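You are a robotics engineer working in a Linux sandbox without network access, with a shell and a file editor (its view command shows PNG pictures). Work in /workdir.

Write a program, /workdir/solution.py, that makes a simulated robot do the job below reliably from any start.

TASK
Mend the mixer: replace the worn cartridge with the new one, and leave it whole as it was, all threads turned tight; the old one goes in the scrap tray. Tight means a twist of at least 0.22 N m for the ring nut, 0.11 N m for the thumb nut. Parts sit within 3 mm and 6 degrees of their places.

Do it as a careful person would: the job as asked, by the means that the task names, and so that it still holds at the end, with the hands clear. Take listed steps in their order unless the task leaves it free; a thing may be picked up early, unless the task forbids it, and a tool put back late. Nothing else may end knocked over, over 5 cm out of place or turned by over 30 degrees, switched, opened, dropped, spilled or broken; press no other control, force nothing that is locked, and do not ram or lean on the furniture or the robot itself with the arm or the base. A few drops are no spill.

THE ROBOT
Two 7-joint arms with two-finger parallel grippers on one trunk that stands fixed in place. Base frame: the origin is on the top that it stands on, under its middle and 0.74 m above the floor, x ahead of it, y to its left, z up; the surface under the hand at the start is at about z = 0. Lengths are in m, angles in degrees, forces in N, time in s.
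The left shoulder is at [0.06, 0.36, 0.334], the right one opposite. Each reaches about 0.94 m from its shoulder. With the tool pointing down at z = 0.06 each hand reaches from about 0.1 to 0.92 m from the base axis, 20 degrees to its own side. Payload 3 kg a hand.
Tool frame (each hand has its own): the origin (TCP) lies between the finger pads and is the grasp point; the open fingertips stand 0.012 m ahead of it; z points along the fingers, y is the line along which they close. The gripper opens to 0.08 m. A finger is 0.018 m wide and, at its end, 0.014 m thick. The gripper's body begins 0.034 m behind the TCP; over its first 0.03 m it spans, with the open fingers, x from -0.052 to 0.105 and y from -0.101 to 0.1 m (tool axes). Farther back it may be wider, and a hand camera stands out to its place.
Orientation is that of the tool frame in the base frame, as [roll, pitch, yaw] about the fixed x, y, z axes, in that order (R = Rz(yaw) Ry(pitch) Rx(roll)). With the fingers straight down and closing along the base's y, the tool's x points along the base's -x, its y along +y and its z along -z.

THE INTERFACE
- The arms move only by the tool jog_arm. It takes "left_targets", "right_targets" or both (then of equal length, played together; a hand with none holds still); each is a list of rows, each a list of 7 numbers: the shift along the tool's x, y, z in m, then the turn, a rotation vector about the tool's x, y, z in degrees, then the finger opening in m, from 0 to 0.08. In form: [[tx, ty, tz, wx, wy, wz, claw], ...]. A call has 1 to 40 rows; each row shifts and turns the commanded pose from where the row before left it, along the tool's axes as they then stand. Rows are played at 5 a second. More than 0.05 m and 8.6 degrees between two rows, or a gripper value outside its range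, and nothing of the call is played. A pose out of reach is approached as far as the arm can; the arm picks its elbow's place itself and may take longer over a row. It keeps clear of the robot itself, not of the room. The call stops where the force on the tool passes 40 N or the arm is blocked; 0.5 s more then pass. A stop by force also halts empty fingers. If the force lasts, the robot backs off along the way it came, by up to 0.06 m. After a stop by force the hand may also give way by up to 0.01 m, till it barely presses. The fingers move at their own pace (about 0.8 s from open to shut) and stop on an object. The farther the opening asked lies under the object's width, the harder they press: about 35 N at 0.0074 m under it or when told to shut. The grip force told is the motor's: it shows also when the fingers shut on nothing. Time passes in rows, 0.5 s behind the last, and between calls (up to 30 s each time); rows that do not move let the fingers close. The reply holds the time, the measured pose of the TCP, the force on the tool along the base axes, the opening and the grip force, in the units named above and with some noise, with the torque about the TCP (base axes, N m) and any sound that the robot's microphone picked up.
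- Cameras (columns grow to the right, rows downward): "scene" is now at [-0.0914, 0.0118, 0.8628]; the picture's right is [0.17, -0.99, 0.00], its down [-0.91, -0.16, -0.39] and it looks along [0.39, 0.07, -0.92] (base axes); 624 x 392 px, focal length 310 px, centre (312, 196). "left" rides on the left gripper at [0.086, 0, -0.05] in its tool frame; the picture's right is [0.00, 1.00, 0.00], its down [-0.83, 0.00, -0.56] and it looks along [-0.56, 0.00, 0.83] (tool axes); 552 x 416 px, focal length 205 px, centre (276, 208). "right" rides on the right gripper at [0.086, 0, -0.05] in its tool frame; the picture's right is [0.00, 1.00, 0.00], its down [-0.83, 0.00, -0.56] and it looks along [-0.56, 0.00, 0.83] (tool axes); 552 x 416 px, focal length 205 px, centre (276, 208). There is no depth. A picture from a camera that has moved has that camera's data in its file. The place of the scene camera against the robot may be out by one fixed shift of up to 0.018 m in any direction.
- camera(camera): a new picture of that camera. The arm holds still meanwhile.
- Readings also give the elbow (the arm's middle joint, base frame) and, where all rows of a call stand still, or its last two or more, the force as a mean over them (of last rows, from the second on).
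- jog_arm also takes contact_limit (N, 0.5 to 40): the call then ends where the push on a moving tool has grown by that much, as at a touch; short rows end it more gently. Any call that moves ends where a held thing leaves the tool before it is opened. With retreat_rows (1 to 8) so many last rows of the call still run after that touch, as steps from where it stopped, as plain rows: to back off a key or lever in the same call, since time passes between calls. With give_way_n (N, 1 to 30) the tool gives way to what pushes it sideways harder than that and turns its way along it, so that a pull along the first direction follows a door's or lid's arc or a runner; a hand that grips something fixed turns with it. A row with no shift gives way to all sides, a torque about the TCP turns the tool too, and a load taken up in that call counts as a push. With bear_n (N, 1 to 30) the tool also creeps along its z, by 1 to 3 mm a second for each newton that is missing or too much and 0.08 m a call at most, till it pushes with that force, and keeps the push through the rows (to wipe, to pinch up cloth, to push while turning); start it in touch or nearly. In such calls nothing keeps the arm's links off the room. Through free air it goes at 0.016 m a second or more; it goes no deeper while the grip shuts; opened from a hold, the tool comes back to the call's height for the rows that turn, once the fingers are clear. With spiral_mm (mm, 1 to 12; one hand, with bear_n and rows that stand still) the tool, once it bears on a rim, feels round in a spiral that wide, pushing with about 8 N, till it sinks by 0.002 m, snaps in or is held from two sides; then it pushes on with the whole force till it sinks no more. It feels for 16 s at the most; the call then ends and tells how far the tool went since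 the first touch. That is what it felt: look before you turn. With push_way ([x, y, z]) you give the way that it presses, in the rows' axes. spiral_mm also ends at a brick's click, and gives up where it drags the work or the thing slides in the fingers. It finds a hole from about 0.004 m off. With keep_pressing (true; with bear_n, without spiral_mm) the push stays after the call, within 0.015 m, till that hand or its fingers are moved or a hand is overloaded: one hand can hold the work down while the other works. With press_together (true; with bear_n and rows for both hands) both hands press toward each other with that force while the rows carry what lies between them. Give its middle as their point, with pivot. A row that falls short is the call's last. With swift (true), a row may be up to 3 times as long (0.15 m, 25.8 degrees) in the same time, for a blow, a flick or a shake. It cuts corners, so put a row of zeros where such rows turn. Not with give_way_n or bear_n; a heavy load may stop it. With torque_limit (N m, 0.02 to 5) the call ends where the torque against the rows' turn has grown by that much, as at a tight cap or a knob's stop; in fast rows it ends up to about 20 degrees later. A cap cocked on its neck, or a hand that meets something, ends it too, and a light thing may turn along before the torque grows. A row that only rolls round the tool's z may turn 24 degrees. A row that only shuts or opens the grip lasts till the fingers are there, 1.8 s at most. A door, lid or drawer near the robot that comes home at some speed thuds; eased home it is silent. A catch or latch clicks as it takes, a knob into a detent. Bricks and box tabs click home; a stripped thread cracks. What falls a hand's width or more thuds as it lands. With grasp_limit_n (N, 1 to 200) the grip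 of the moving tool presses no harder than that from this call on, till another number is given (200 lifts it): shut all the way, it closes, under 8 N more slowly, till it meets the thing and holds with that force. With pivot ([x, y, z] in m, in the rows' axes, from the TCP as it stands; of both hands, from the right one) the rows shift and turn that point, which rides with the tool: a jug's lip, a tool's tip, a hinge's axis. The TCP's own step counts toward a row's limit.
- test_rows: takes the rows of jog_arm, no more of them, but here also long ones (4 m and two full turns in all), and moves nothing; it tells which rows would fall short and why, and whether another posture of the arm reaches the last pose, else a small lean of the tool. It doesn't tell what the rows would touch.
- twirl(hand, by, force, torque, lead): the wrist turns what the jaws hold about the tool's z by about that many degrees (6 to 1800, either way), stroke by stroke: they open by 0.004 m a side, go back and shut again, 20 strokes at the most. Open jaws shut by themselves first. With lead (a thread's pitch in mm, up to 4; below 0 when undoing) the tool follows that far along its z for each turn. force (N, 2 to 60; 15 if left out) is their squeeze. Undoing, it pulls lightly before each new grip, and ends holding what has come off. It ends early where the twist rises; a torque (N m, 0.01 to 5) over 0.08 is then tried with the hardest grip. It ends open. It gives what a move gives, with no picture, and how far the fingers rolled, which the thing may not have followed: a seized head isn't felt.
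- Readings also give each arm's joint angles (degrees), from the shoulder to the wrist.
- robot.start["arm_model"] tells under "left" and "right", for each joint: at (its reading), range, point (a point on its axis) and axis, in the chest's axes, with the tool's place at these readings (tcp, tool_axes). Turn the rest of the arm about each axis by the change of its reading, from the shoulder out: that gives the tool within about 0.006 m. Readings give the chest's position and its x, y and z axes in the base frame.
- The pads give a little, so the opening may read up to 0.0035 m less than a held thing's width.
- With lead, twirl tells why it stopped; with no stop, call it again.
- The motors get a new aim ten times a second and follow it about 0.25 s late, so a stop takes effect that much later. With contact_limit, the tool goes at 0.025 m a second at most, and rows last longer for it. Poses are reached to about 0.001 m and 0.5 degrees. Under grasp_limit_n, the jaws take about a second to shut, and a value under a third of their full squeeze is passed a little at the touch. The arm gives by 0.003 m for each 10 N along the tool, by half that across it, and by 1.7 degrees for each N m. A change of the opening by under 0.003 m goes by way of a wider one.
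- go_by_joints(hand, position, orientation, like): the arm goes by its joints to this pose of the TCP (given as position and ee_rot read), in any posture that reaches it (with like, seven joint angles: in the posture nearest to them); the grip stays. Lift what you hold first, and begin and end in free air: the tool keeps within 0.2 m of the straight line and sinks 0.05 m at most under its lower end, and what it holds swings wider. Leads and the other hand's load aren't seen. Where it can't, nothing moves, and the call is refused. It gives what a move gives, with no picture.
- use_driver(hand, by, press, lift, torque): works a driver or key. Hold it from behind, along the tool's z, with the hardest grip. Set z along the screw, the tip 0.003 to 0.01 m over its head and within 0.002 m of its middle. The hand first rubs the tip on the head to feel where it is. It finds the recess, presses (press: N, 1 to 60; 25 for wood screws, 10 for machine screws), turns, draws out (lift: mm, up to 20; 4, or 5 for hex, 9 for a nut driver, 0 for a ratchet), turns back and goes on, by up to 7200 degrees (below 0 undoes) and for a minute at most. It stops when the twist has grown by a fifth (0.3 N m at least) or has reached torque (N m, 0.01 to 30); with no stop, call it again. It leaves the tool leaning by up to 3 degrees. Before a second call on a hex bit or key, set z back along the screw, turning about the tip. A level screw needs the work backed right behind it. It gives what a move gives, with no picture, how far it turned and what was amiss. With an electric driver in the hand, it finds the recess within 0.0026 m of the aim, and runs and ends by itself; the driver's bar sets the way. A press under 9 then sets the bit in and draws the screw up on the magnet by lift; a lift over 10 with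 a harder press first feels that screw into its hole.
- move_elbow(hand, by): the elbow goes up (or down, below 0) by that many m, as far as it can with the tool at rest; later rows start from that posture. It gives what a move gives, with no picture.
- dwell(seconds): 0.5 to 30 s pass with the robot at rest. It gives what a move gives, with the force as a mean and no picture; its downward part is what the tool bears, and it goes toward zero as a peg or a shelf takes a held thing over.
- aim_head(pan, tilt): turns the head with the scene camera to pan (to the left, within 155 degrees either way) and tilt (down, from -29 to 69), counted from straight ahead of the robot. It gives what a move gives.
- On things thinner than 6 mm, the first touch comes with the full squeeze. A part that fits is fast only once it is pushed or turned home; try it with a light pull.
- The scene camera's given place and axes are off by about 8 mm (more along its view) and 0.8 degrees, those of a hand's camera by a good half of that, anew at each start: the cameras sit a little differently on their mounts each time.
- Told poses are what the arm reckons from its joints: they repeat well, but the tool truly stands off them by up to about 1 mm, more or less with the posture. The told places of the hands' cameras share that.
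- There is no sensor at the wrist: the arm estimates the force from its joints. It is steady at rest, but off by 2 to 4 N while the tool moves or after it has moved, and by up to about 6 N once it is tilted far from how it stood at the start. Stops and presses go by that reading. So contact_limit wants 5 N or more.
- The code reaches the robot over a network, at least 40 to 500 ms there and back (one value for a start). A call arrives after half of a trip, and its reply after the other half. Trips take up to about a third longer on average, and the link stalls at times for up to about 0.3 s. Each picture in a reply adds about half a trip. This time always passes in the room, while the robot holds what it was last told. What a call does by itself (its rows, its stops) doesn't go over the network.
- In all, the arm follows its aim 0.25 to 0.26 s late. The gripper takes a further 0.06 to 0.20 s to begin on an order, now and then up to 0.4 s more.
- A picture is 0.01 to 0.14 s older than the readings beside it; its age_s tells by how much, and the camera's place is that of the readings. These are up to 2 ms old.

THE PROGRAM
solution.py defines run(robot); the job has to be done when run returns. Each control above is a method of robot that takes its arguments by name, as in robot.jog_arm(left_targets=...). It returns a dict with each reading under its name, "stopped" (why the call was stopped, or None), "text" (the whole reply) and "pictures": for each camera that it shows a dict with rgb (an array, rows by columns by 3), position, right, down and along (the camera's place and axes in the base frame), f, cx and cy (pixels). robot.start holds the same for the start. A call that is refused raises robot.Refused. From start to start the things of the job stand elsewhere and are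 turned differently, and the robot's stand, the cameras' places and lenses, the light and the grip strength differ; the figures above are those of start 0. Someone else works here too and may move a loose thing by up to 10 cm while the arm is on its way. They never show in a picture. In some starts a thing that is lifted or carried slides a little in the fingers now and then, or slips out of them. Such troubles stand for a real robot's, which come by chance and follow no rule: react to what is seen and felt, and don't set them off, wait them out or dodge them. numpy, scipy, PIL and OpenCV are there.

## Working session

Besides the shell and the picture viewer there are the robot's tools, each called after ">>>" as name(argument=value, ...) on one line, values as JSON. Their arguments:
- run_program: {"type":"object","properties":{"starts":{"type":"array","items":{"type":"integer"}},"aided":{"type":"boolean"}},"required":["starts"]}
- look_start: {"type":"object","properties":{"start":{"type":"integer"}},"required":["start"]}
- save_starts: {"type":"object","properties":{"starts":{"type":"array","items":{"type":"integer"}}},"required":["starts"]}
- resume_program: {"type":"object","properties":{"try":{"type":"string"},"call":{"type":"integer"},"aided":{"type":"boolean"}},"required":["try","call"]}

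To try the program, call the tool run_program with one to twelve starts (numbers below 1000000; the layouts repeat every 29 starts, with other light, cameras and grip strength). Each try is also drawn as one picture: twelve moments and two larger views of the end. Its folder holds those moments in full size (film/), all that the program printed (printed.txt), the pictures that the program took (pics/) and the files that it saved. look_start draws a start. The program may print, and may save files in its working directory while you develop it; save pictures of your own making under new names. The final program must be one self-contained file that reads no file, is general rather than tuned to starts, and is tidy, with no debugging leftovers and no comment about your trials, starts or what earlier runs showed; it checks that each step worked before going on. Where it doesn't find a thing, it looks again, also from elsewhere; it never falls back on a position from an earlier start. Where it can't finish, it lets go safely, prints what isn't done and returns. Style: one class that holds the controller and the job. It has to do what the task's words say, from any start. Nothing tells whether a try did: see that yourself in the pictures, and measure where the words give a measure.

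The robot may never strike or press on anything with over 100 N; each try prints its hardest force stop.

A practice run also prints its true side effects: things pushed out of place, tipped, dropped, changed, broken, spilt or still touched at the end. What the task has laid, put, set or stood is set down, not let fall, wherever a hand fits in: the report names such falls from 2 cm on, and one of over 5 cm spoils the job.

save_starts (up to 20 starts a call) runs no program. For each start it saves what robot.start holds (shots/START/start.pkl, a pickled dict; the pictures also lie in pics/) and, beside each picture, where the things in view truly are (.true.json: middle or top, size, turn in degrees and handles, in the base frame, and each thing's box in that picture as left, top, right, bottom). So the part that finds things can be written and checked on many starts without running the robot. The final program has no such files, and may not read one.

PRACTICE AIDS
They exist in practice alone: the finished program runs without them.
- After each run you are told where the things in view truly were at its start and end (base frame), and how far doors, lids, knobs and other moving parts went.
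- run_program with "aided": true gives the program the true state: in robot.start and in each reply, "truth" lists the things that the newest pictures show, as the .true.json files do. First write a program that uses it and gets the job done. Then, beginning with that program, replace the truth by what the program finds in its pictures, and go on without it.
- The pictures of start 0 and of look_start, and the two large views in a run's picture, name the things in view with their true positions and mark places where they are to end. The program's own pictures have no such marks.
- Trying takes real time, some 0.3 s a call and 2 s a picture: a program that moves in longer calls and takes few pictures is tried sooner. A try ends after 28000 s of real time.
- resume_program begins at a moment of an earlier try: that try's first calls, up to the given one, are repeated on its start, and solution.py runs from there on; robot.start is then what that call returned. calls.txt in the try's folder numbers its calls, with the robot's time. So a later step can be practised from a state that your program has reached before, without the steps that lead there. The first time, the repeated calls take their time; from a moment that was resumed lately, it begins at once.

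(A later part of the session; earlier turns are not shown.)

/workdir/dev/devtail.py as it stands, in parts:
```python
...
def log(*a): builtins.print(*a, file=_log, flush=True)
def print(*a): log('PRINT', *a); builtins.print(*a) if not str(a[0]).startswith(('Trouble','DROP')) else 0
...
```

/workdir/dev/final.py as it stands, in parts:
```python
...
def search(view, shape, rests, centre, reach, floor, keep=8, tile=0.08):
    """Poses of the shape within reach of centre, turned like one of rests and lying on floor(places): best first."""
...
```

```bash
cd /workdir/runs; awk '/^scrap/,0' 038_start30/log.txt | grep -v "unreachable\|refine\|picture\|= approach .3\|= refresh\|candidates" | cut -c1-230 | head -70; sed -n 82,90p 038_start29/log.txt | cut -c1-250; sed -n 33,37p 038_start35/log.txt | cut -c1-250;  sed -n 190,200p 038_start33/log.txt | cut -c1-250
```

```text
scrap t=1046.0
  locate scrap tray t=1046.0
    = recheck scrap tray view -> True ERR [-3.1  0.6 10.2] tilt None/0 cpu 0.0
    = locate -> None ERR [-3.1  0.6 10.2] tilt None/0 cpu 0.2
  locate worn cartridge t=1052.3
    = recheck worn cartridge view -> True ERR [-0.7 -1.  -1.7] tilt 90/89 cpu 0.0
    = locate -> None ERR [-0.7 -1.  -1.7] tilt 90/89 cpu 0.2
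  pick worn cartridge t=1058.4
    = grips worn cartridge -> [0: ]  cpu 0.0
    = approach [0: ] 0.0450 -> None  cpu 0.0
    shove worn cartridge t=1060.5
      = pushes worn cartridge -> [50: [2: [  0.3968  -0.2271   0.0303 210.     -30.    ] [0.    0.066 0.   ]] [2: [  0.3722  -0.2063   0.027  180.     -30.    ] [0.0093 0.0348 0.    ]]]  cpu 1.3
      = approach [50: [  0.3968  -0.2271   0.0303 210.     -30.    ] [  0.3722  -0.2063   0.027  180.     -30.    ]] 0.0500 -> 0  cpu 0.0
      > jog_arm {'contact_limit': 6} t=1078.3 [  0.3968  -0.2273   0.03   209.95   -30.0003] F=[1.0, 0.3, 1.9] gap=0.0    
      = feel_down 0.0303 6 -> -0.0003  cpu 0.0
      > jog_arm {'contact_limit': 10} t=1082.0 [  0.3962  -0.1613   0.03   209.9503 -29.8   ] F=[0.6, -1.1, 0.2] gap=0.0    
      locate worn cartridge t=1086.3
        examine worn cartridge lean 90 [ 0.3563 -0.1065  0.0123] t=1090.0
          = examine -> True ERR [-0.1 -0.8 -1.8] tilt 90/92 cpu 2.0
        = locate -> None ERR [-0.1 -0.8 -1.8] tilt 90/92 cpu 2.9
      = shove -> None  cpu 4.3
    = grips worn cartridge -> [0: ]  cpu 0.0
    = approach [0: ] 0.0450 -> None  cpu 0.0
    shove worn cartridge t=1106.5
      = pushes worn cartridge -> [54: [2: [  0.3973  -0.2272   0.0303 210.     -30.    ] [0.    0.066 0.   ]] [2: [  0.3973  -0.2272   0.0294 210.     -30.    ] [0.    0.036 0.   ]]]  cpu 1.3
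      = approach [54: [  0.3973  -0.2272   0.0303 210.     -30.    ] [  0.3973  -0.2272   0.0294 210.     -30.    ]] 0.0500 -> 0  cpu 0.0
      > jog_arm {'contact_limit': 6} t=1126.7 [  0.3975  -0.2272   0.03   209.9003 -30.1002] F=[2.0, 0.8, 1.9] gap=0.0    
      = feel_down 0.0303 6 -> -0.0003  cpu 0.0
      > jog_arm {'contact_limit': 10} t=1130.5 [  0.397   -0.1615   0.0299 209.9505 -29.9003] F=[2.1, -0.3, 0.3] gap=0.0    
      locate worn cartridge t=1134.4
        examine worn cartridge lean 90 [ 0.3563 -0.1062  0.0123] t=1138.2
          = examine -> True ERR [-0.1 -0.9 -1.4] tilt 90/91 cpu 1.9
        = locate -> None ERR [-0.1 -0.9 -1.4] tilt 90/91 cpu 2.8
      = shove -> None  cpu 4.2
    = grips worn cartridge -> [0: ]  cpu 0.0
    = approach [0: ] 0.0450 -> None  cpu 0.0
    shove worn cartridge t=1151.9
      = pushes worn cartridge -> [54: [2: [  0.3973  -0.2272   0.0303 210.     -30.    ] [0.    0.066 0.   ]] [2: [  0.3973  -0.2272   0.0294 210.     -30.    ] [0.    0.036 0.   ]]]  cpu 1.3
      = approach [54: [  0.3973  -0.2272   0.0303 210.     -30.    ] [  0.3973  -0.2272   0.0294 210.     -30.    ]] 0.0500 -> 0  cpu 0.0
      > jog_arm {'contact_limit': 6} t=1170.4 [  0.3973  -0.2276   0.0316 210.0502 -30.1   ] F=[1.7, -0.2, 0.7] gap=0.0    
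      = feel_down 0.0303 6 -> 0.0013  cpu 0.0
      > jog_arm {'contact_limit': 10} t=1174.2 [  0.3969  -0.1609   0.0302 210.1006 -29.9006] F=[2.2, -0.6, 0.3] gap=0.0    
      locate worn cartridge t=1178.3
        examine worn cartridge lean 90 [ 0.3563 -0.1067  0.0123] t=1183.4
          = examine -> True ERR [-0.2 -0.9 -2. ] tilt 90/91 cpu 2.2
        = locate -> None ERR [-0.2 -0.9 -2. ] tilt 90/91 cpu 3.0
      = shove -> None  cpu 4.3
    = grips worn cartridge -> [0: ]  cpu 0.0
    = approach [0: ] 0.0450 -> None  cpu 0.0
    shove worn cartridge t=1199.7
      = pushes worn cartridge -> [49: [2: [  0.3972  -0.2272   0.0303 210.     -30.    ] [0.    0.066 0.   ]] [2: [  0.3725  -0.2067   0.0277 180.     -30.    ] [0.0093 0.0348 0.    ]]]  cpu 1.4
      = approach [49: [  0.3972  -0.2272   0.0303 210.     -30.    ] [  0.3725  -0.2067   0.0277 180.     -30.    ]] 0.0500 -> 0  cpu 0.0
      > jog_arm {'contact_limit': 6} t=1221.3 [  0.3976  -0.2283   0.0298 209.9503 -29.8   ] F=[1.8, 0.3, 1.5] gap=0.0    
      = feel_down 0.0303 6 -> -0.0005  cpu 0.0
      > jog_arm {'contact_limit': 10} t=1225.0 [  0.3964  -0.1608   0.0299 209.9006 -30.2002] F=[0.5, -0.5, 1.2] gap=0.0    
      locate worn cartridge t=1228.9
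        examine worn cartridge lean 90 [ 0.356  -0.1069  0.0123] t=1235.4
          = examine -> True ERR [-0.1 -1.  -2. ] tilt 90/92 cpu 2.1
        = locate -> None ERR [-0.1 -1.  -2. ] tilt 90/92 cpu 3.0
      = shove -> None  cpu 4.4
    = grips worn cartridge -> [0: ]  cpu 0.0
    = approach [0: ] 0.0450 -> None  cpu 0.0
    shove worn cartridge t=1254.3
      = pushes worn cartridge -> [54: [2: [  0.3973  -0.2273   0.0303 210.     -30.    ] [0.    0.066 0.   ]] [2: [  0.3973  -0.2273   0.0294 210.     -30.    ] [0.    0.036 0.   ]]]  cpu 1.4
      = approach [54: [  0.3973  -0.2273   0.0303 210.     -30.    ] [  0.3973  -0.2273   0.0294 210.     -30.    ]] 0.0500 -> 0  cpu 0.0
      > jog_arm {'contact_limit': 6} t=1274.7 [  0.3968  -0.2281   0.0305 210.1994 -29.8002] F=[1.2, 0.4, 2.5] gap=0.0    
      = feel_down 0.0303 6 -> 0.0002  cpu 0.0
      > jog_arm {'contact_limit': 10} t=1278.4 [  0.3968  -0.1613   0.0302 209.8495 -30.3   ] F=[1.0, -0.7, 0.3] gap=0.0    
      locate worn cartridge t=1282.4
        examine worn cartridge lean 90 [ 0.3562 -0.1069  0.0123] t=1286.2
  take_off ring nut t=262.5
    = approach [2: [ 0.3216  0.1307  0.1402 -0.1712  0.    ] [  0.3216   0.1307   0.1402 179.8288   0.    ]] 0.0698 -> 0  cpu 0.0
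    > jog_arm {'contact_limit': 8} t=274.9 [ 0.321   0.1306  0.1399 -0.299  -0.3   ] F=[0.8, -0.5, 0.0] gap=0.0604    
    = feel_down 0.1402 8 -> -0.0003  cpu 0.0
    > twirl {'by': -840, 'force': 30, 'lead': -1.5} t=341.6 [  0.3216   0.1306   0.1489 120.       0.    ] F=[1.0, -0.9, -0.2] gap=0.0076 -840.0   the grip shut on nothing
    > jog_arm {} t=343.1 [  0.3215   0.1315   0.1483 119.9      0.    ] F=[0.9, -0.4, -0.1] gap=0.0079    stopped in row 3 (right hand): the force on the tool passed its limit at 40 N (the readings are from after the stop)
PRINT Trouble: the hand did not arrive: stopped in row 3 (right hand): the force on the tool passed its limit at 40 N (the readings are from after the stop); the commanded pose is now the measured one.
remove ring nut t=344.5
  take_off ring nut t=344.5
    = approach [725: [  0.42    -0.09     0.0154 210.       0.    ] [  0.45    -0.12     0.0154 210.       0.    ]] 0.0450 -> 0  cpu 0.0
    picture 9 at [  0.42  -0.09   0.06 210.     0.1 ]
    = refresh view -> False  cpu 1.0
    > jog_arm {'contact_limit': 5} t=191.4 [  0.42    -0.0898   0.0124 209.9      0.    ] F=[1.3, 1.2, 0.6] gap=0.0237  TRUE rel [ 0.  -0.2 -3.4] tilt 0 yaw -75.0  stopped in row 8 (right hand): the force on the tool passed its limit at 40 N (the rea
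    = feel_down 0.0154 5 0.0100 -> -0.0030  cpu 0.0
    = put_on -> None  cpu 0.2
  tighten ring nut t=531.3
    > twirl {'by': 900, 'force': 25, 'torque': 0.36, 'lead': 1.5} t=598.5 [ 0.3225  0.1797  0.141  -0.4    -0.3   ] F=[0.6, 1.1, 1.0] gap=0.0601 900.0   
    > jog_arm {'torque_limit': 0.36} t=614.3 [ 0.3219  0.1794  0.1401 28.9    -0.1   ] F=[-0.6, 1.1, -0.5] gap=0.0394    
    > jog_arm {'torque_limit': 0.36} t=629.0 [ 0.3216  0.1793  0.1405 29.2986  0.4   ] F=[-1.7, 0.1, -0.9] gap=0.0382    
    > jog_arm {'torque_limit': 0.36} t=640.2 [ 0.322   0.1792  0.1403 69.4002  0.1   ] F=[-1.6, 0.1, -0.6] gap=0.039    stopped in row 21 (right hand): the torque grew by the amount asked
    > jog_arm {} t=645.6 [  0.3226   0.1788   0.1404 109.2005  -0.1   ] F=[1.1, 0.7, -0.8] gap=0.0382    stopped in row 1 (right hand): the force on the tool passed its limit at 40 N (the readings are from after the stop)
    > jog_arm {'torque_limit': 0.36} t=647.1 [  0.3222   0.1796   0.1404 104.6003  -0.2   ] F=[-1.8, -0.1, -1.6] gap=0.0382    stopped in row 4 (right hand): the torque grew by the amount asked
    > jog_arm {'torque_limit': 0.36} t=652.5 [  0.3222   0.1796   0.1403 105.1     -0.2   ] F=[-1.5, -1.0, 1.9] gap=0.0382    stopped in row 4 (right hand): the torque grew by the amount asked
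    = tighten -> None  cpu 0.1
  seated ring nut t=653.5
```

```bash
cd /workdir/runs; for f in 03[3-68]_*/log.txt; do grep -B1 "slipped out" $f | grep dwell | sed "s|^|$(dirname $f) |" | cut -c1-120 | paste - <(grep "slipped out" $f | cut -c20-45); done; for d in 30 33 40; do echo == $d; grep -A14 "slipped out" 038_start$d/log.txt | grep "slipped\|= examine\|= locate" | cut -c1-150; done; grep -h "= candidates\|= examine" 038_start40/log.txt | head -20 | cut -c1-200
```

```text
036_start21     > dwell {'seconds': 2} t=406.5 [ 0.3156  0.0021  0.1421 13.576   6.9   ] F=[0.0, 1.0, -0.3] gap=0.0    	worn cartridge slipped out
036_start23     > dwell {'seconds': 2} t=261.3 [ 0.4283  0.0759  0.1772 -0.0997  0.1   ] F=[1.8, 0.4, -1.0] gap=0.0    	dome cover slipped out of 
036_start23     > dwell {'seconds': 2} t=555.7 [ 0.3733  0.1802  0.2114 -0.5     0.    ] F=[1.7, 1.5, 0.3] gap=0.0    	ring nut slipped out of th
038_start30     > dwell {'seconds': 2} t=422.1 [  0.5411  -0.1401   0.177  195.5993  -0.2   ] F=[-0.1, 0.3, 1.8] gap=0.0	ring nut slipped out of th
038_start30     > dwell {'seconds': 2} t=477.2 [ 0.3834 -0.0323  0.121  -0.3005 -0.3   ] F=[0.3, -1.2, 1.9] gap=0.0    	worn cartridge slipped out
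038_start30     > dwell {'seconds': 2} t=583.2 [ 0.4644 -0.0379  0.1489 60.3998  0.1   ] F=[-0.1, -0.7, 1.2] gap=0.0    	ring nut slipped out of th
038_start33     > dwell {'seconds': 2} t=265.4 [ 0.3905  0.0597  0.0486 -0.4    -0.    ] F=[-0.8, 0.9, 1.4] gap=0.0    	dome cover slipped out of 
038_start38     > dwell {'seconds': 2} t=229.7 [ 0.3208  0.1303  0.206  -0.0997  0.1   ] F=[0.6, 0.2, 0.6] gap=0.0    	handle slipped out of the 
038_start38     > dwell {'seconds': 2} t=561.8 [  0.4875  -0.0769   0.1198 216.5003   0.1   ] F=[0.0, 0.7, -0.8] gap=0.0	ring nut slipped out of th
038_start40     > dwell {'seconds': 2} t=468.8 [ 0.319  -0.0015  0.1628  0.0017 -0.2   ] F=[0.0, 0.5, 0.0] gap=0.0    	worn cartridge slipped out
038_start40     > dwell {'seconds': 2} t=753.1 [ 0.3216  0.1805  0.2216  0.3005 -0.3   ] F=[0.7, 1.2, 1.5] gap=0.0    	dome cover slipped out of 
038_start40     > dwell {'seconds': 2} t=1090.5 [  0.3272   0.0025   0.1199 116.5115   3.3   ] F=[0.7, 2.0, 0.3] gap=0.0	worn cartridge slipped out
== 30
PRINT Trouble: the ring nut slipped out of the fingers.
      = examine -> True ERR [ 0.2 -0.4  0.1] tilt 0/0 cpu 2.4
    = locate -> None ERR [ 0.2 -0.4  0.1] tilt 0/0 cpu 3.1
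PRINT Trouble: the worn cartridge slipped out of the fingers.
      = examine -> True ERR [-0.1 -0.6 -1.7] tilt 90/89 cpu 1.3
    = locate -> None ERR [-0.1 -0.6 -1.7] tilt 90/89 cpu 2.5
PRINT Trouble: the ring nut slipped out of the fingers.
      = examine -> True ERR [ 0.8 -0.3  0.1] tilt 0/0 cpu 1.3
    = locate -> None ERR [ 0.8 -0.3  0.1] tilt 0/0 cpu 2.0
== 33
PRINT Trouble: the dome cover slipped out of the fingers.
      = examine -> True ERR [-0.6 -0.6 -0.4] tilt 0/0 cpu 2.2
    = locate -> None ERR [-0.6 -0.6 -0.4] tilt 0/0 cpu 4.3
== 40
PRINT Trouble: the worn cartridge slipped out of the fingers.
      = examine -> True ERR [ 0.5 -0.8 -2.2] tilt 90/90 cpu 2.1
    = locate -> None ERR [ 0.5 -0.8 -2.2] tilt 90/90 cpu 3.3
PRINT Trouble: the dome cover slipped out of the fingers.
      = examine -> True ERR [0.1 0.2 0.3] tilt 0/1 cpu 1.3
    = locate -> None ERR [0.1 0.2 0.3] tilt 0/1 cpu 3.4
PRINT Trouble: the worn cartridge slipped out of the fingers.
    = locate -> None ERR [ 1.5 -1.3 10.2] tilt None/0 cpu 0.2
    = candidates worn cartridge view [ 0.3193 -0.0023  0.0465] 0.1600 -> [12: (0.29 lean 90 [0.3188 0.0926 0.0123]) (0.29 lean 90 [0.3189 0.0926 0.0123])]  cpu 1.0
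      = candidates worn cartridge view [0.3544 0.0844 0.0123] 0.0300 -> [12: (0.42 lean 90 [0.3195 0.0933 0.0123]) (0.36 lean 90 [0.3194 0.0928 0.0123])]  cpu 0.2
      = candidates worn cartridge view [0.3544 0.0844 0.0123] 0.0300 -> [12: (0.30 lean 90 [0.3211 0.0926 0.0123]) (0.20 lean 90 [0.3201 0.0876 0.0123])]  cpu 0.3
      = examine -> True ERR [ 0.5 -0.8 -2.2] tilt 90/90 cpu 2.1
    = candidates dome cover view [0.3216 0.1806 0.0302] 0.1600 -> [13: (0.39 lean 2 [0.3245 0.1811 0.1032]) (0.19 lean 90 [0.2581 0.1309 0.0242])]  cpu 1.8
      = candidates dome cover view [0.3244 0.1805 0.1233] 0.0300 -> [13: (0.37 lean 1 [0.3218 0.1804 0.1064]) (0.08 lean 90 [0.2729 0.1495 0.0365])]  cpu 0.3
      = candidates dome cover view [0.3244 0.1805 0.1233] 0.0300 -> [13: (0.38 lean 3 [0.3219 0.1804 0.1073]) (0.27 lean 90 [0.381  0.1711 0.0365])]  cpu 0.3
      = examine -> True ERR [0.1 0.2 0.3] tilt 0/1 cpu 1.3
        = candidates worn cartridge view [0.355  0.0848 0.0208] 0.1600 -> [13: (0.32 lean 90 [0.2951 0.0825 0.0123]) (0.32 lean 90 [0.2952 0.0826 0.0123])]  cpu 0.7
          = candidates worn cartridge view [0.3227 0.0587 0.0123] 0.0300 -> [12: (0.44 lean 90 [0.2951 0.0821 0.0123]) (0.44 lean 90 [0.2951 0.0821 0.0123])]  cpu 0.2
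          = candidates worn cartridge view [0.3227 0.0587 0.0123] 0.0300 -> [12: (0.38 lean 90 [0.2948 0.0831 0.0123]) (0.38 lean 90 [0.2947 0.0831 0.0123])]  cpu 0.2
          = examine -> True ERR [ 0.5 -0.1 -0.8] tilt 90/91 cpu 1.9
    = candidates worn cartridge view [0.3268 0.0023 0.0465] 0.1600 -> [12: (0.26 lean 90 [ 0.3309 -0.0536  0.0123]) (0.26 lean 90 [ 0.3309 -0.0536  0.0123])]  cpu 0.6
      = candidates worn cartridge view [ 0.2971 -0.0675  0.0123] 0.0300 -> [12: (0.23 lean 90 [ 0.3317 -0.056   0.0123]) (0.11 lean 90 [ 0.3268 -0.0457  0.0123])]  cpu 0.2
      = candidates worn cartridge view [ 0.2971 -0.0675  0.0123] 0.0300 -> [12: (0.39 lean 90 [ 0.3309 -0.0544  0.0123]) (0.24 lean 90 [ 0.3357 -0.0526  0.0123])]  cpu 0.2
      = examine -> True ERR [-0.4 -0.6  0.8] tilt 90/91 cpu 2.2
        = candidates worn cartridge view [ 0.2972 -0.0675  0.0229] 0.1600 -> [12: (0.30 lean 90 [ 0.3308 -0.0538  0.0123]) (0.30 lean 90 [ 0.3308 -0.054   0.0123])]  cpu 0.7
          = candidates worn cartridge view [ 0.2966 -0.0666  0.0123] 0.0300 -> [12: (0.42 lean 90 [ 0.3307 -0.0539  0.0123]) (0.42 lean 90 [ 0.3306 -0.054   0.0123])]  cpu 0.2
          = candidates worn cartridge view [ 0.2966 -0.0666  0.0123] 0.0300 -> [12: (0.31 lean 90 [ 0.3301 -0.0538  0.0123]) (0.25 lean 90 [ 0.336  -0.053   0.0123])]  cpu 0.2
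          = examine -> True ERR [-0.7 -0.5  0.7] tilt 90/89 cpu 2.2
```

View /workdir/runs/038_start38/film.png

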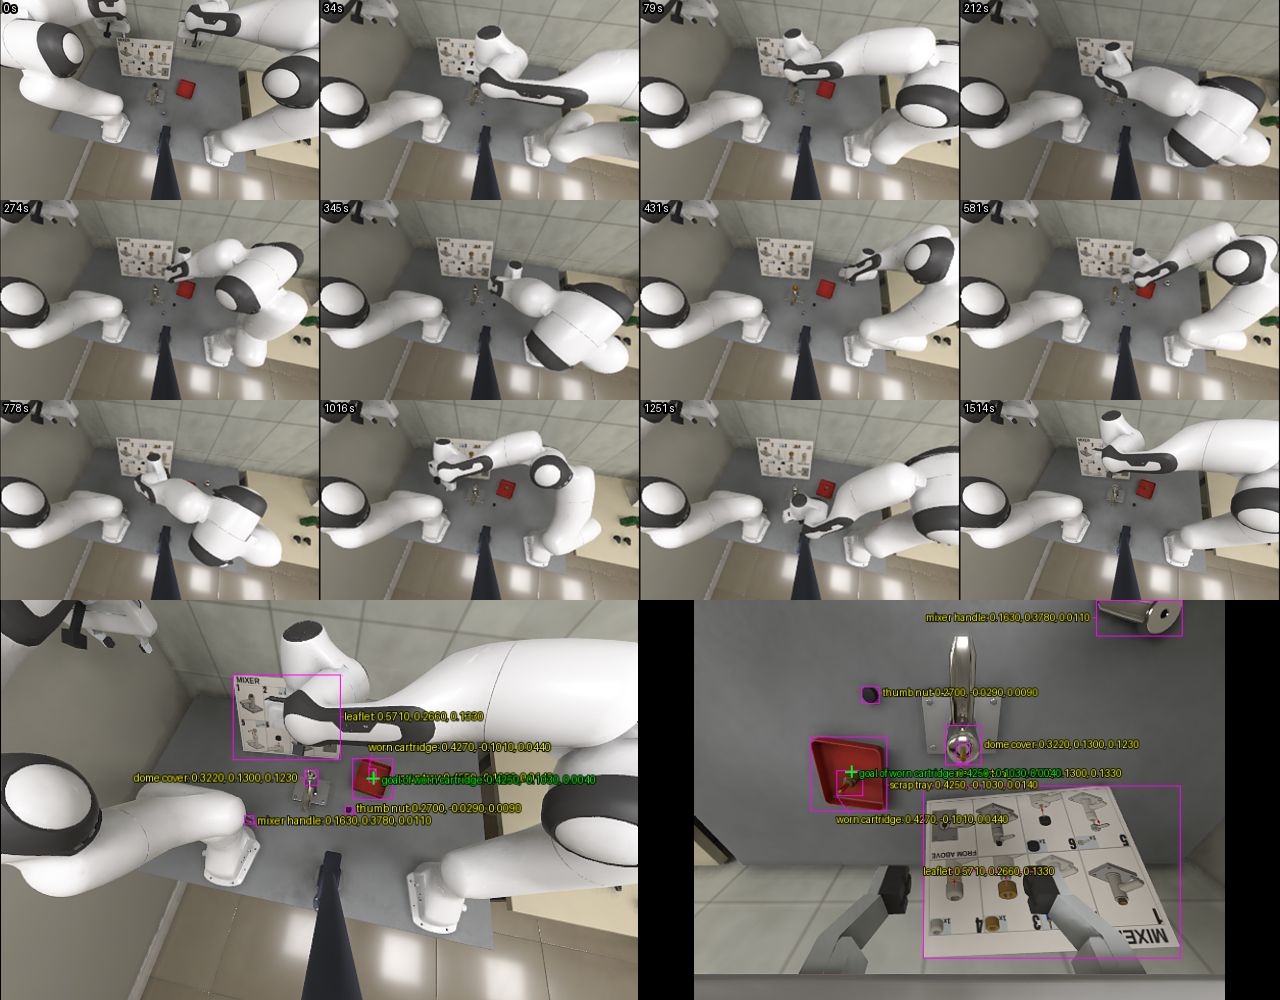

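```bash
cd /workdir/runs; python - <<'EOF'
import glob,re,collections
import numpy as np
out=collections.defaultdict(list)
for f in sorted(glob.glob('03[3-68]_*/log.txt')):
    cur=None
    for l in open(f):
        m=re.match(r'(remove|install) (.*) t=',l)
        if m: cur=(m.group(1),m.group(2)); seen=set()
        m=re.search(r'TRUE rel \[(.*?)\] tilt (\d+)',l)
        if m and cur and ("'contact_limit': 5}" in l or "'contact_limit': 7}" in l) and cur not in seen:
            seen.add(cur); out[cur].append((f.split('/')[0][2:].replace('_start','/'),np.array(m.group(1).split(),float),int(m.group(2))))
for k,v in out.items():
    z=np.array([q[1][2] for q in v]); med=np.median(z)
    print(k,len(v),'median %.1f'%med,[(q[0],round(q[1][2]-med,1),q[2]) for q in v if abs(q[1][2]-med)>1.5 or q[2]>3])
EOF
awk '/^remove dome/,/^remove ring/' 038_start33/log.txt | cut -c1-220 | head -14
```

```text
('remove', 'thumb nut') 24 median -3.4 []
('remove', 'handle') 23 median -1.6 []
('remove', 'dome cover') 22 median -17.4 []
('remove', 'ring nut') 22 median -17.5 []
('remove', 'worn cartridge') 21 median -15.9 [('6/19', np.float64(-0.4), 15), ('6/6', np.float64(-0.1), 15), ('8/35', np.float64(0.4), 15), ('8/37', np.float64(0.1), 16)]
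('install', 'new cartridge') 24 median -16.0 [('6/20', np.float64(-5.0), 0)]
('install', 'ring nut') 23 median -15.9 []
('install', 'dome cover') 23 median -17.3 [('8/30', np.float64(-3.4), 0)]
('install', 'handle') 22 median -1.5 [('8/30', np.float64(-3.0), 0)]
('install', 'thumb nut') 22 median -6.0 []
remove dome cover t=234.2
  take_off dome cover t=234.2
    = approach [2: [ 0.3222  0.179   0.1405 -0.002   0.    ] [  0.3222   0.179    0.1405 179.998    0.    ]] 0.0695 -> 0  cpu 0.0
    > jog_arm {'contact_limit': 8} t=246.7 [ 0.3222  0.1791  0.1412 -0.4     0.    ] F=[0.5, -1.1, -0.4] gap=0.0667    
    = feel_down 0.1405 8 -> 0.0007  cpu 0.0
    > jog_arm {'contact_limit': 35} t=251.2 [ 0.3218  0.1791  0.1482  0.1    -0.    ] F=[-0.7, -0.7, 0.1] gap=0.0464  TRUE rel [  0.2  -0.1 -17.2] tilt 0 yaw -90.0 pop 
    = take_off -> None  cpu 0.1
  set_down t=253.4
    = spots 0 -> [260: [0.39   0.06   0.0365 0.     0.    ] [ 0.39    0.06    0.0365 60.      0.    ]]  cpu 0.8
    = approach [260: [0.39   0.06   0.0365 0.     0.    ] [ 0.39    0.06    0.0365 60.      0.    ]] 0.0450 -> 0  cpu 0.0
    picture 13 at [ 0.391  0.06   0.081 -0.3    0.   ]
    = refresh view -> False  cpu 0.0
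    > dwell {'seconds': 2} t=265.4 [ 0.3905  0.0597  0.0486 -0.4    -0.    ] F=[-0.8, 0.9, 1.4] gap=0.0    
PRINT Trouble: the dome cover slipped out of the fingers.
```

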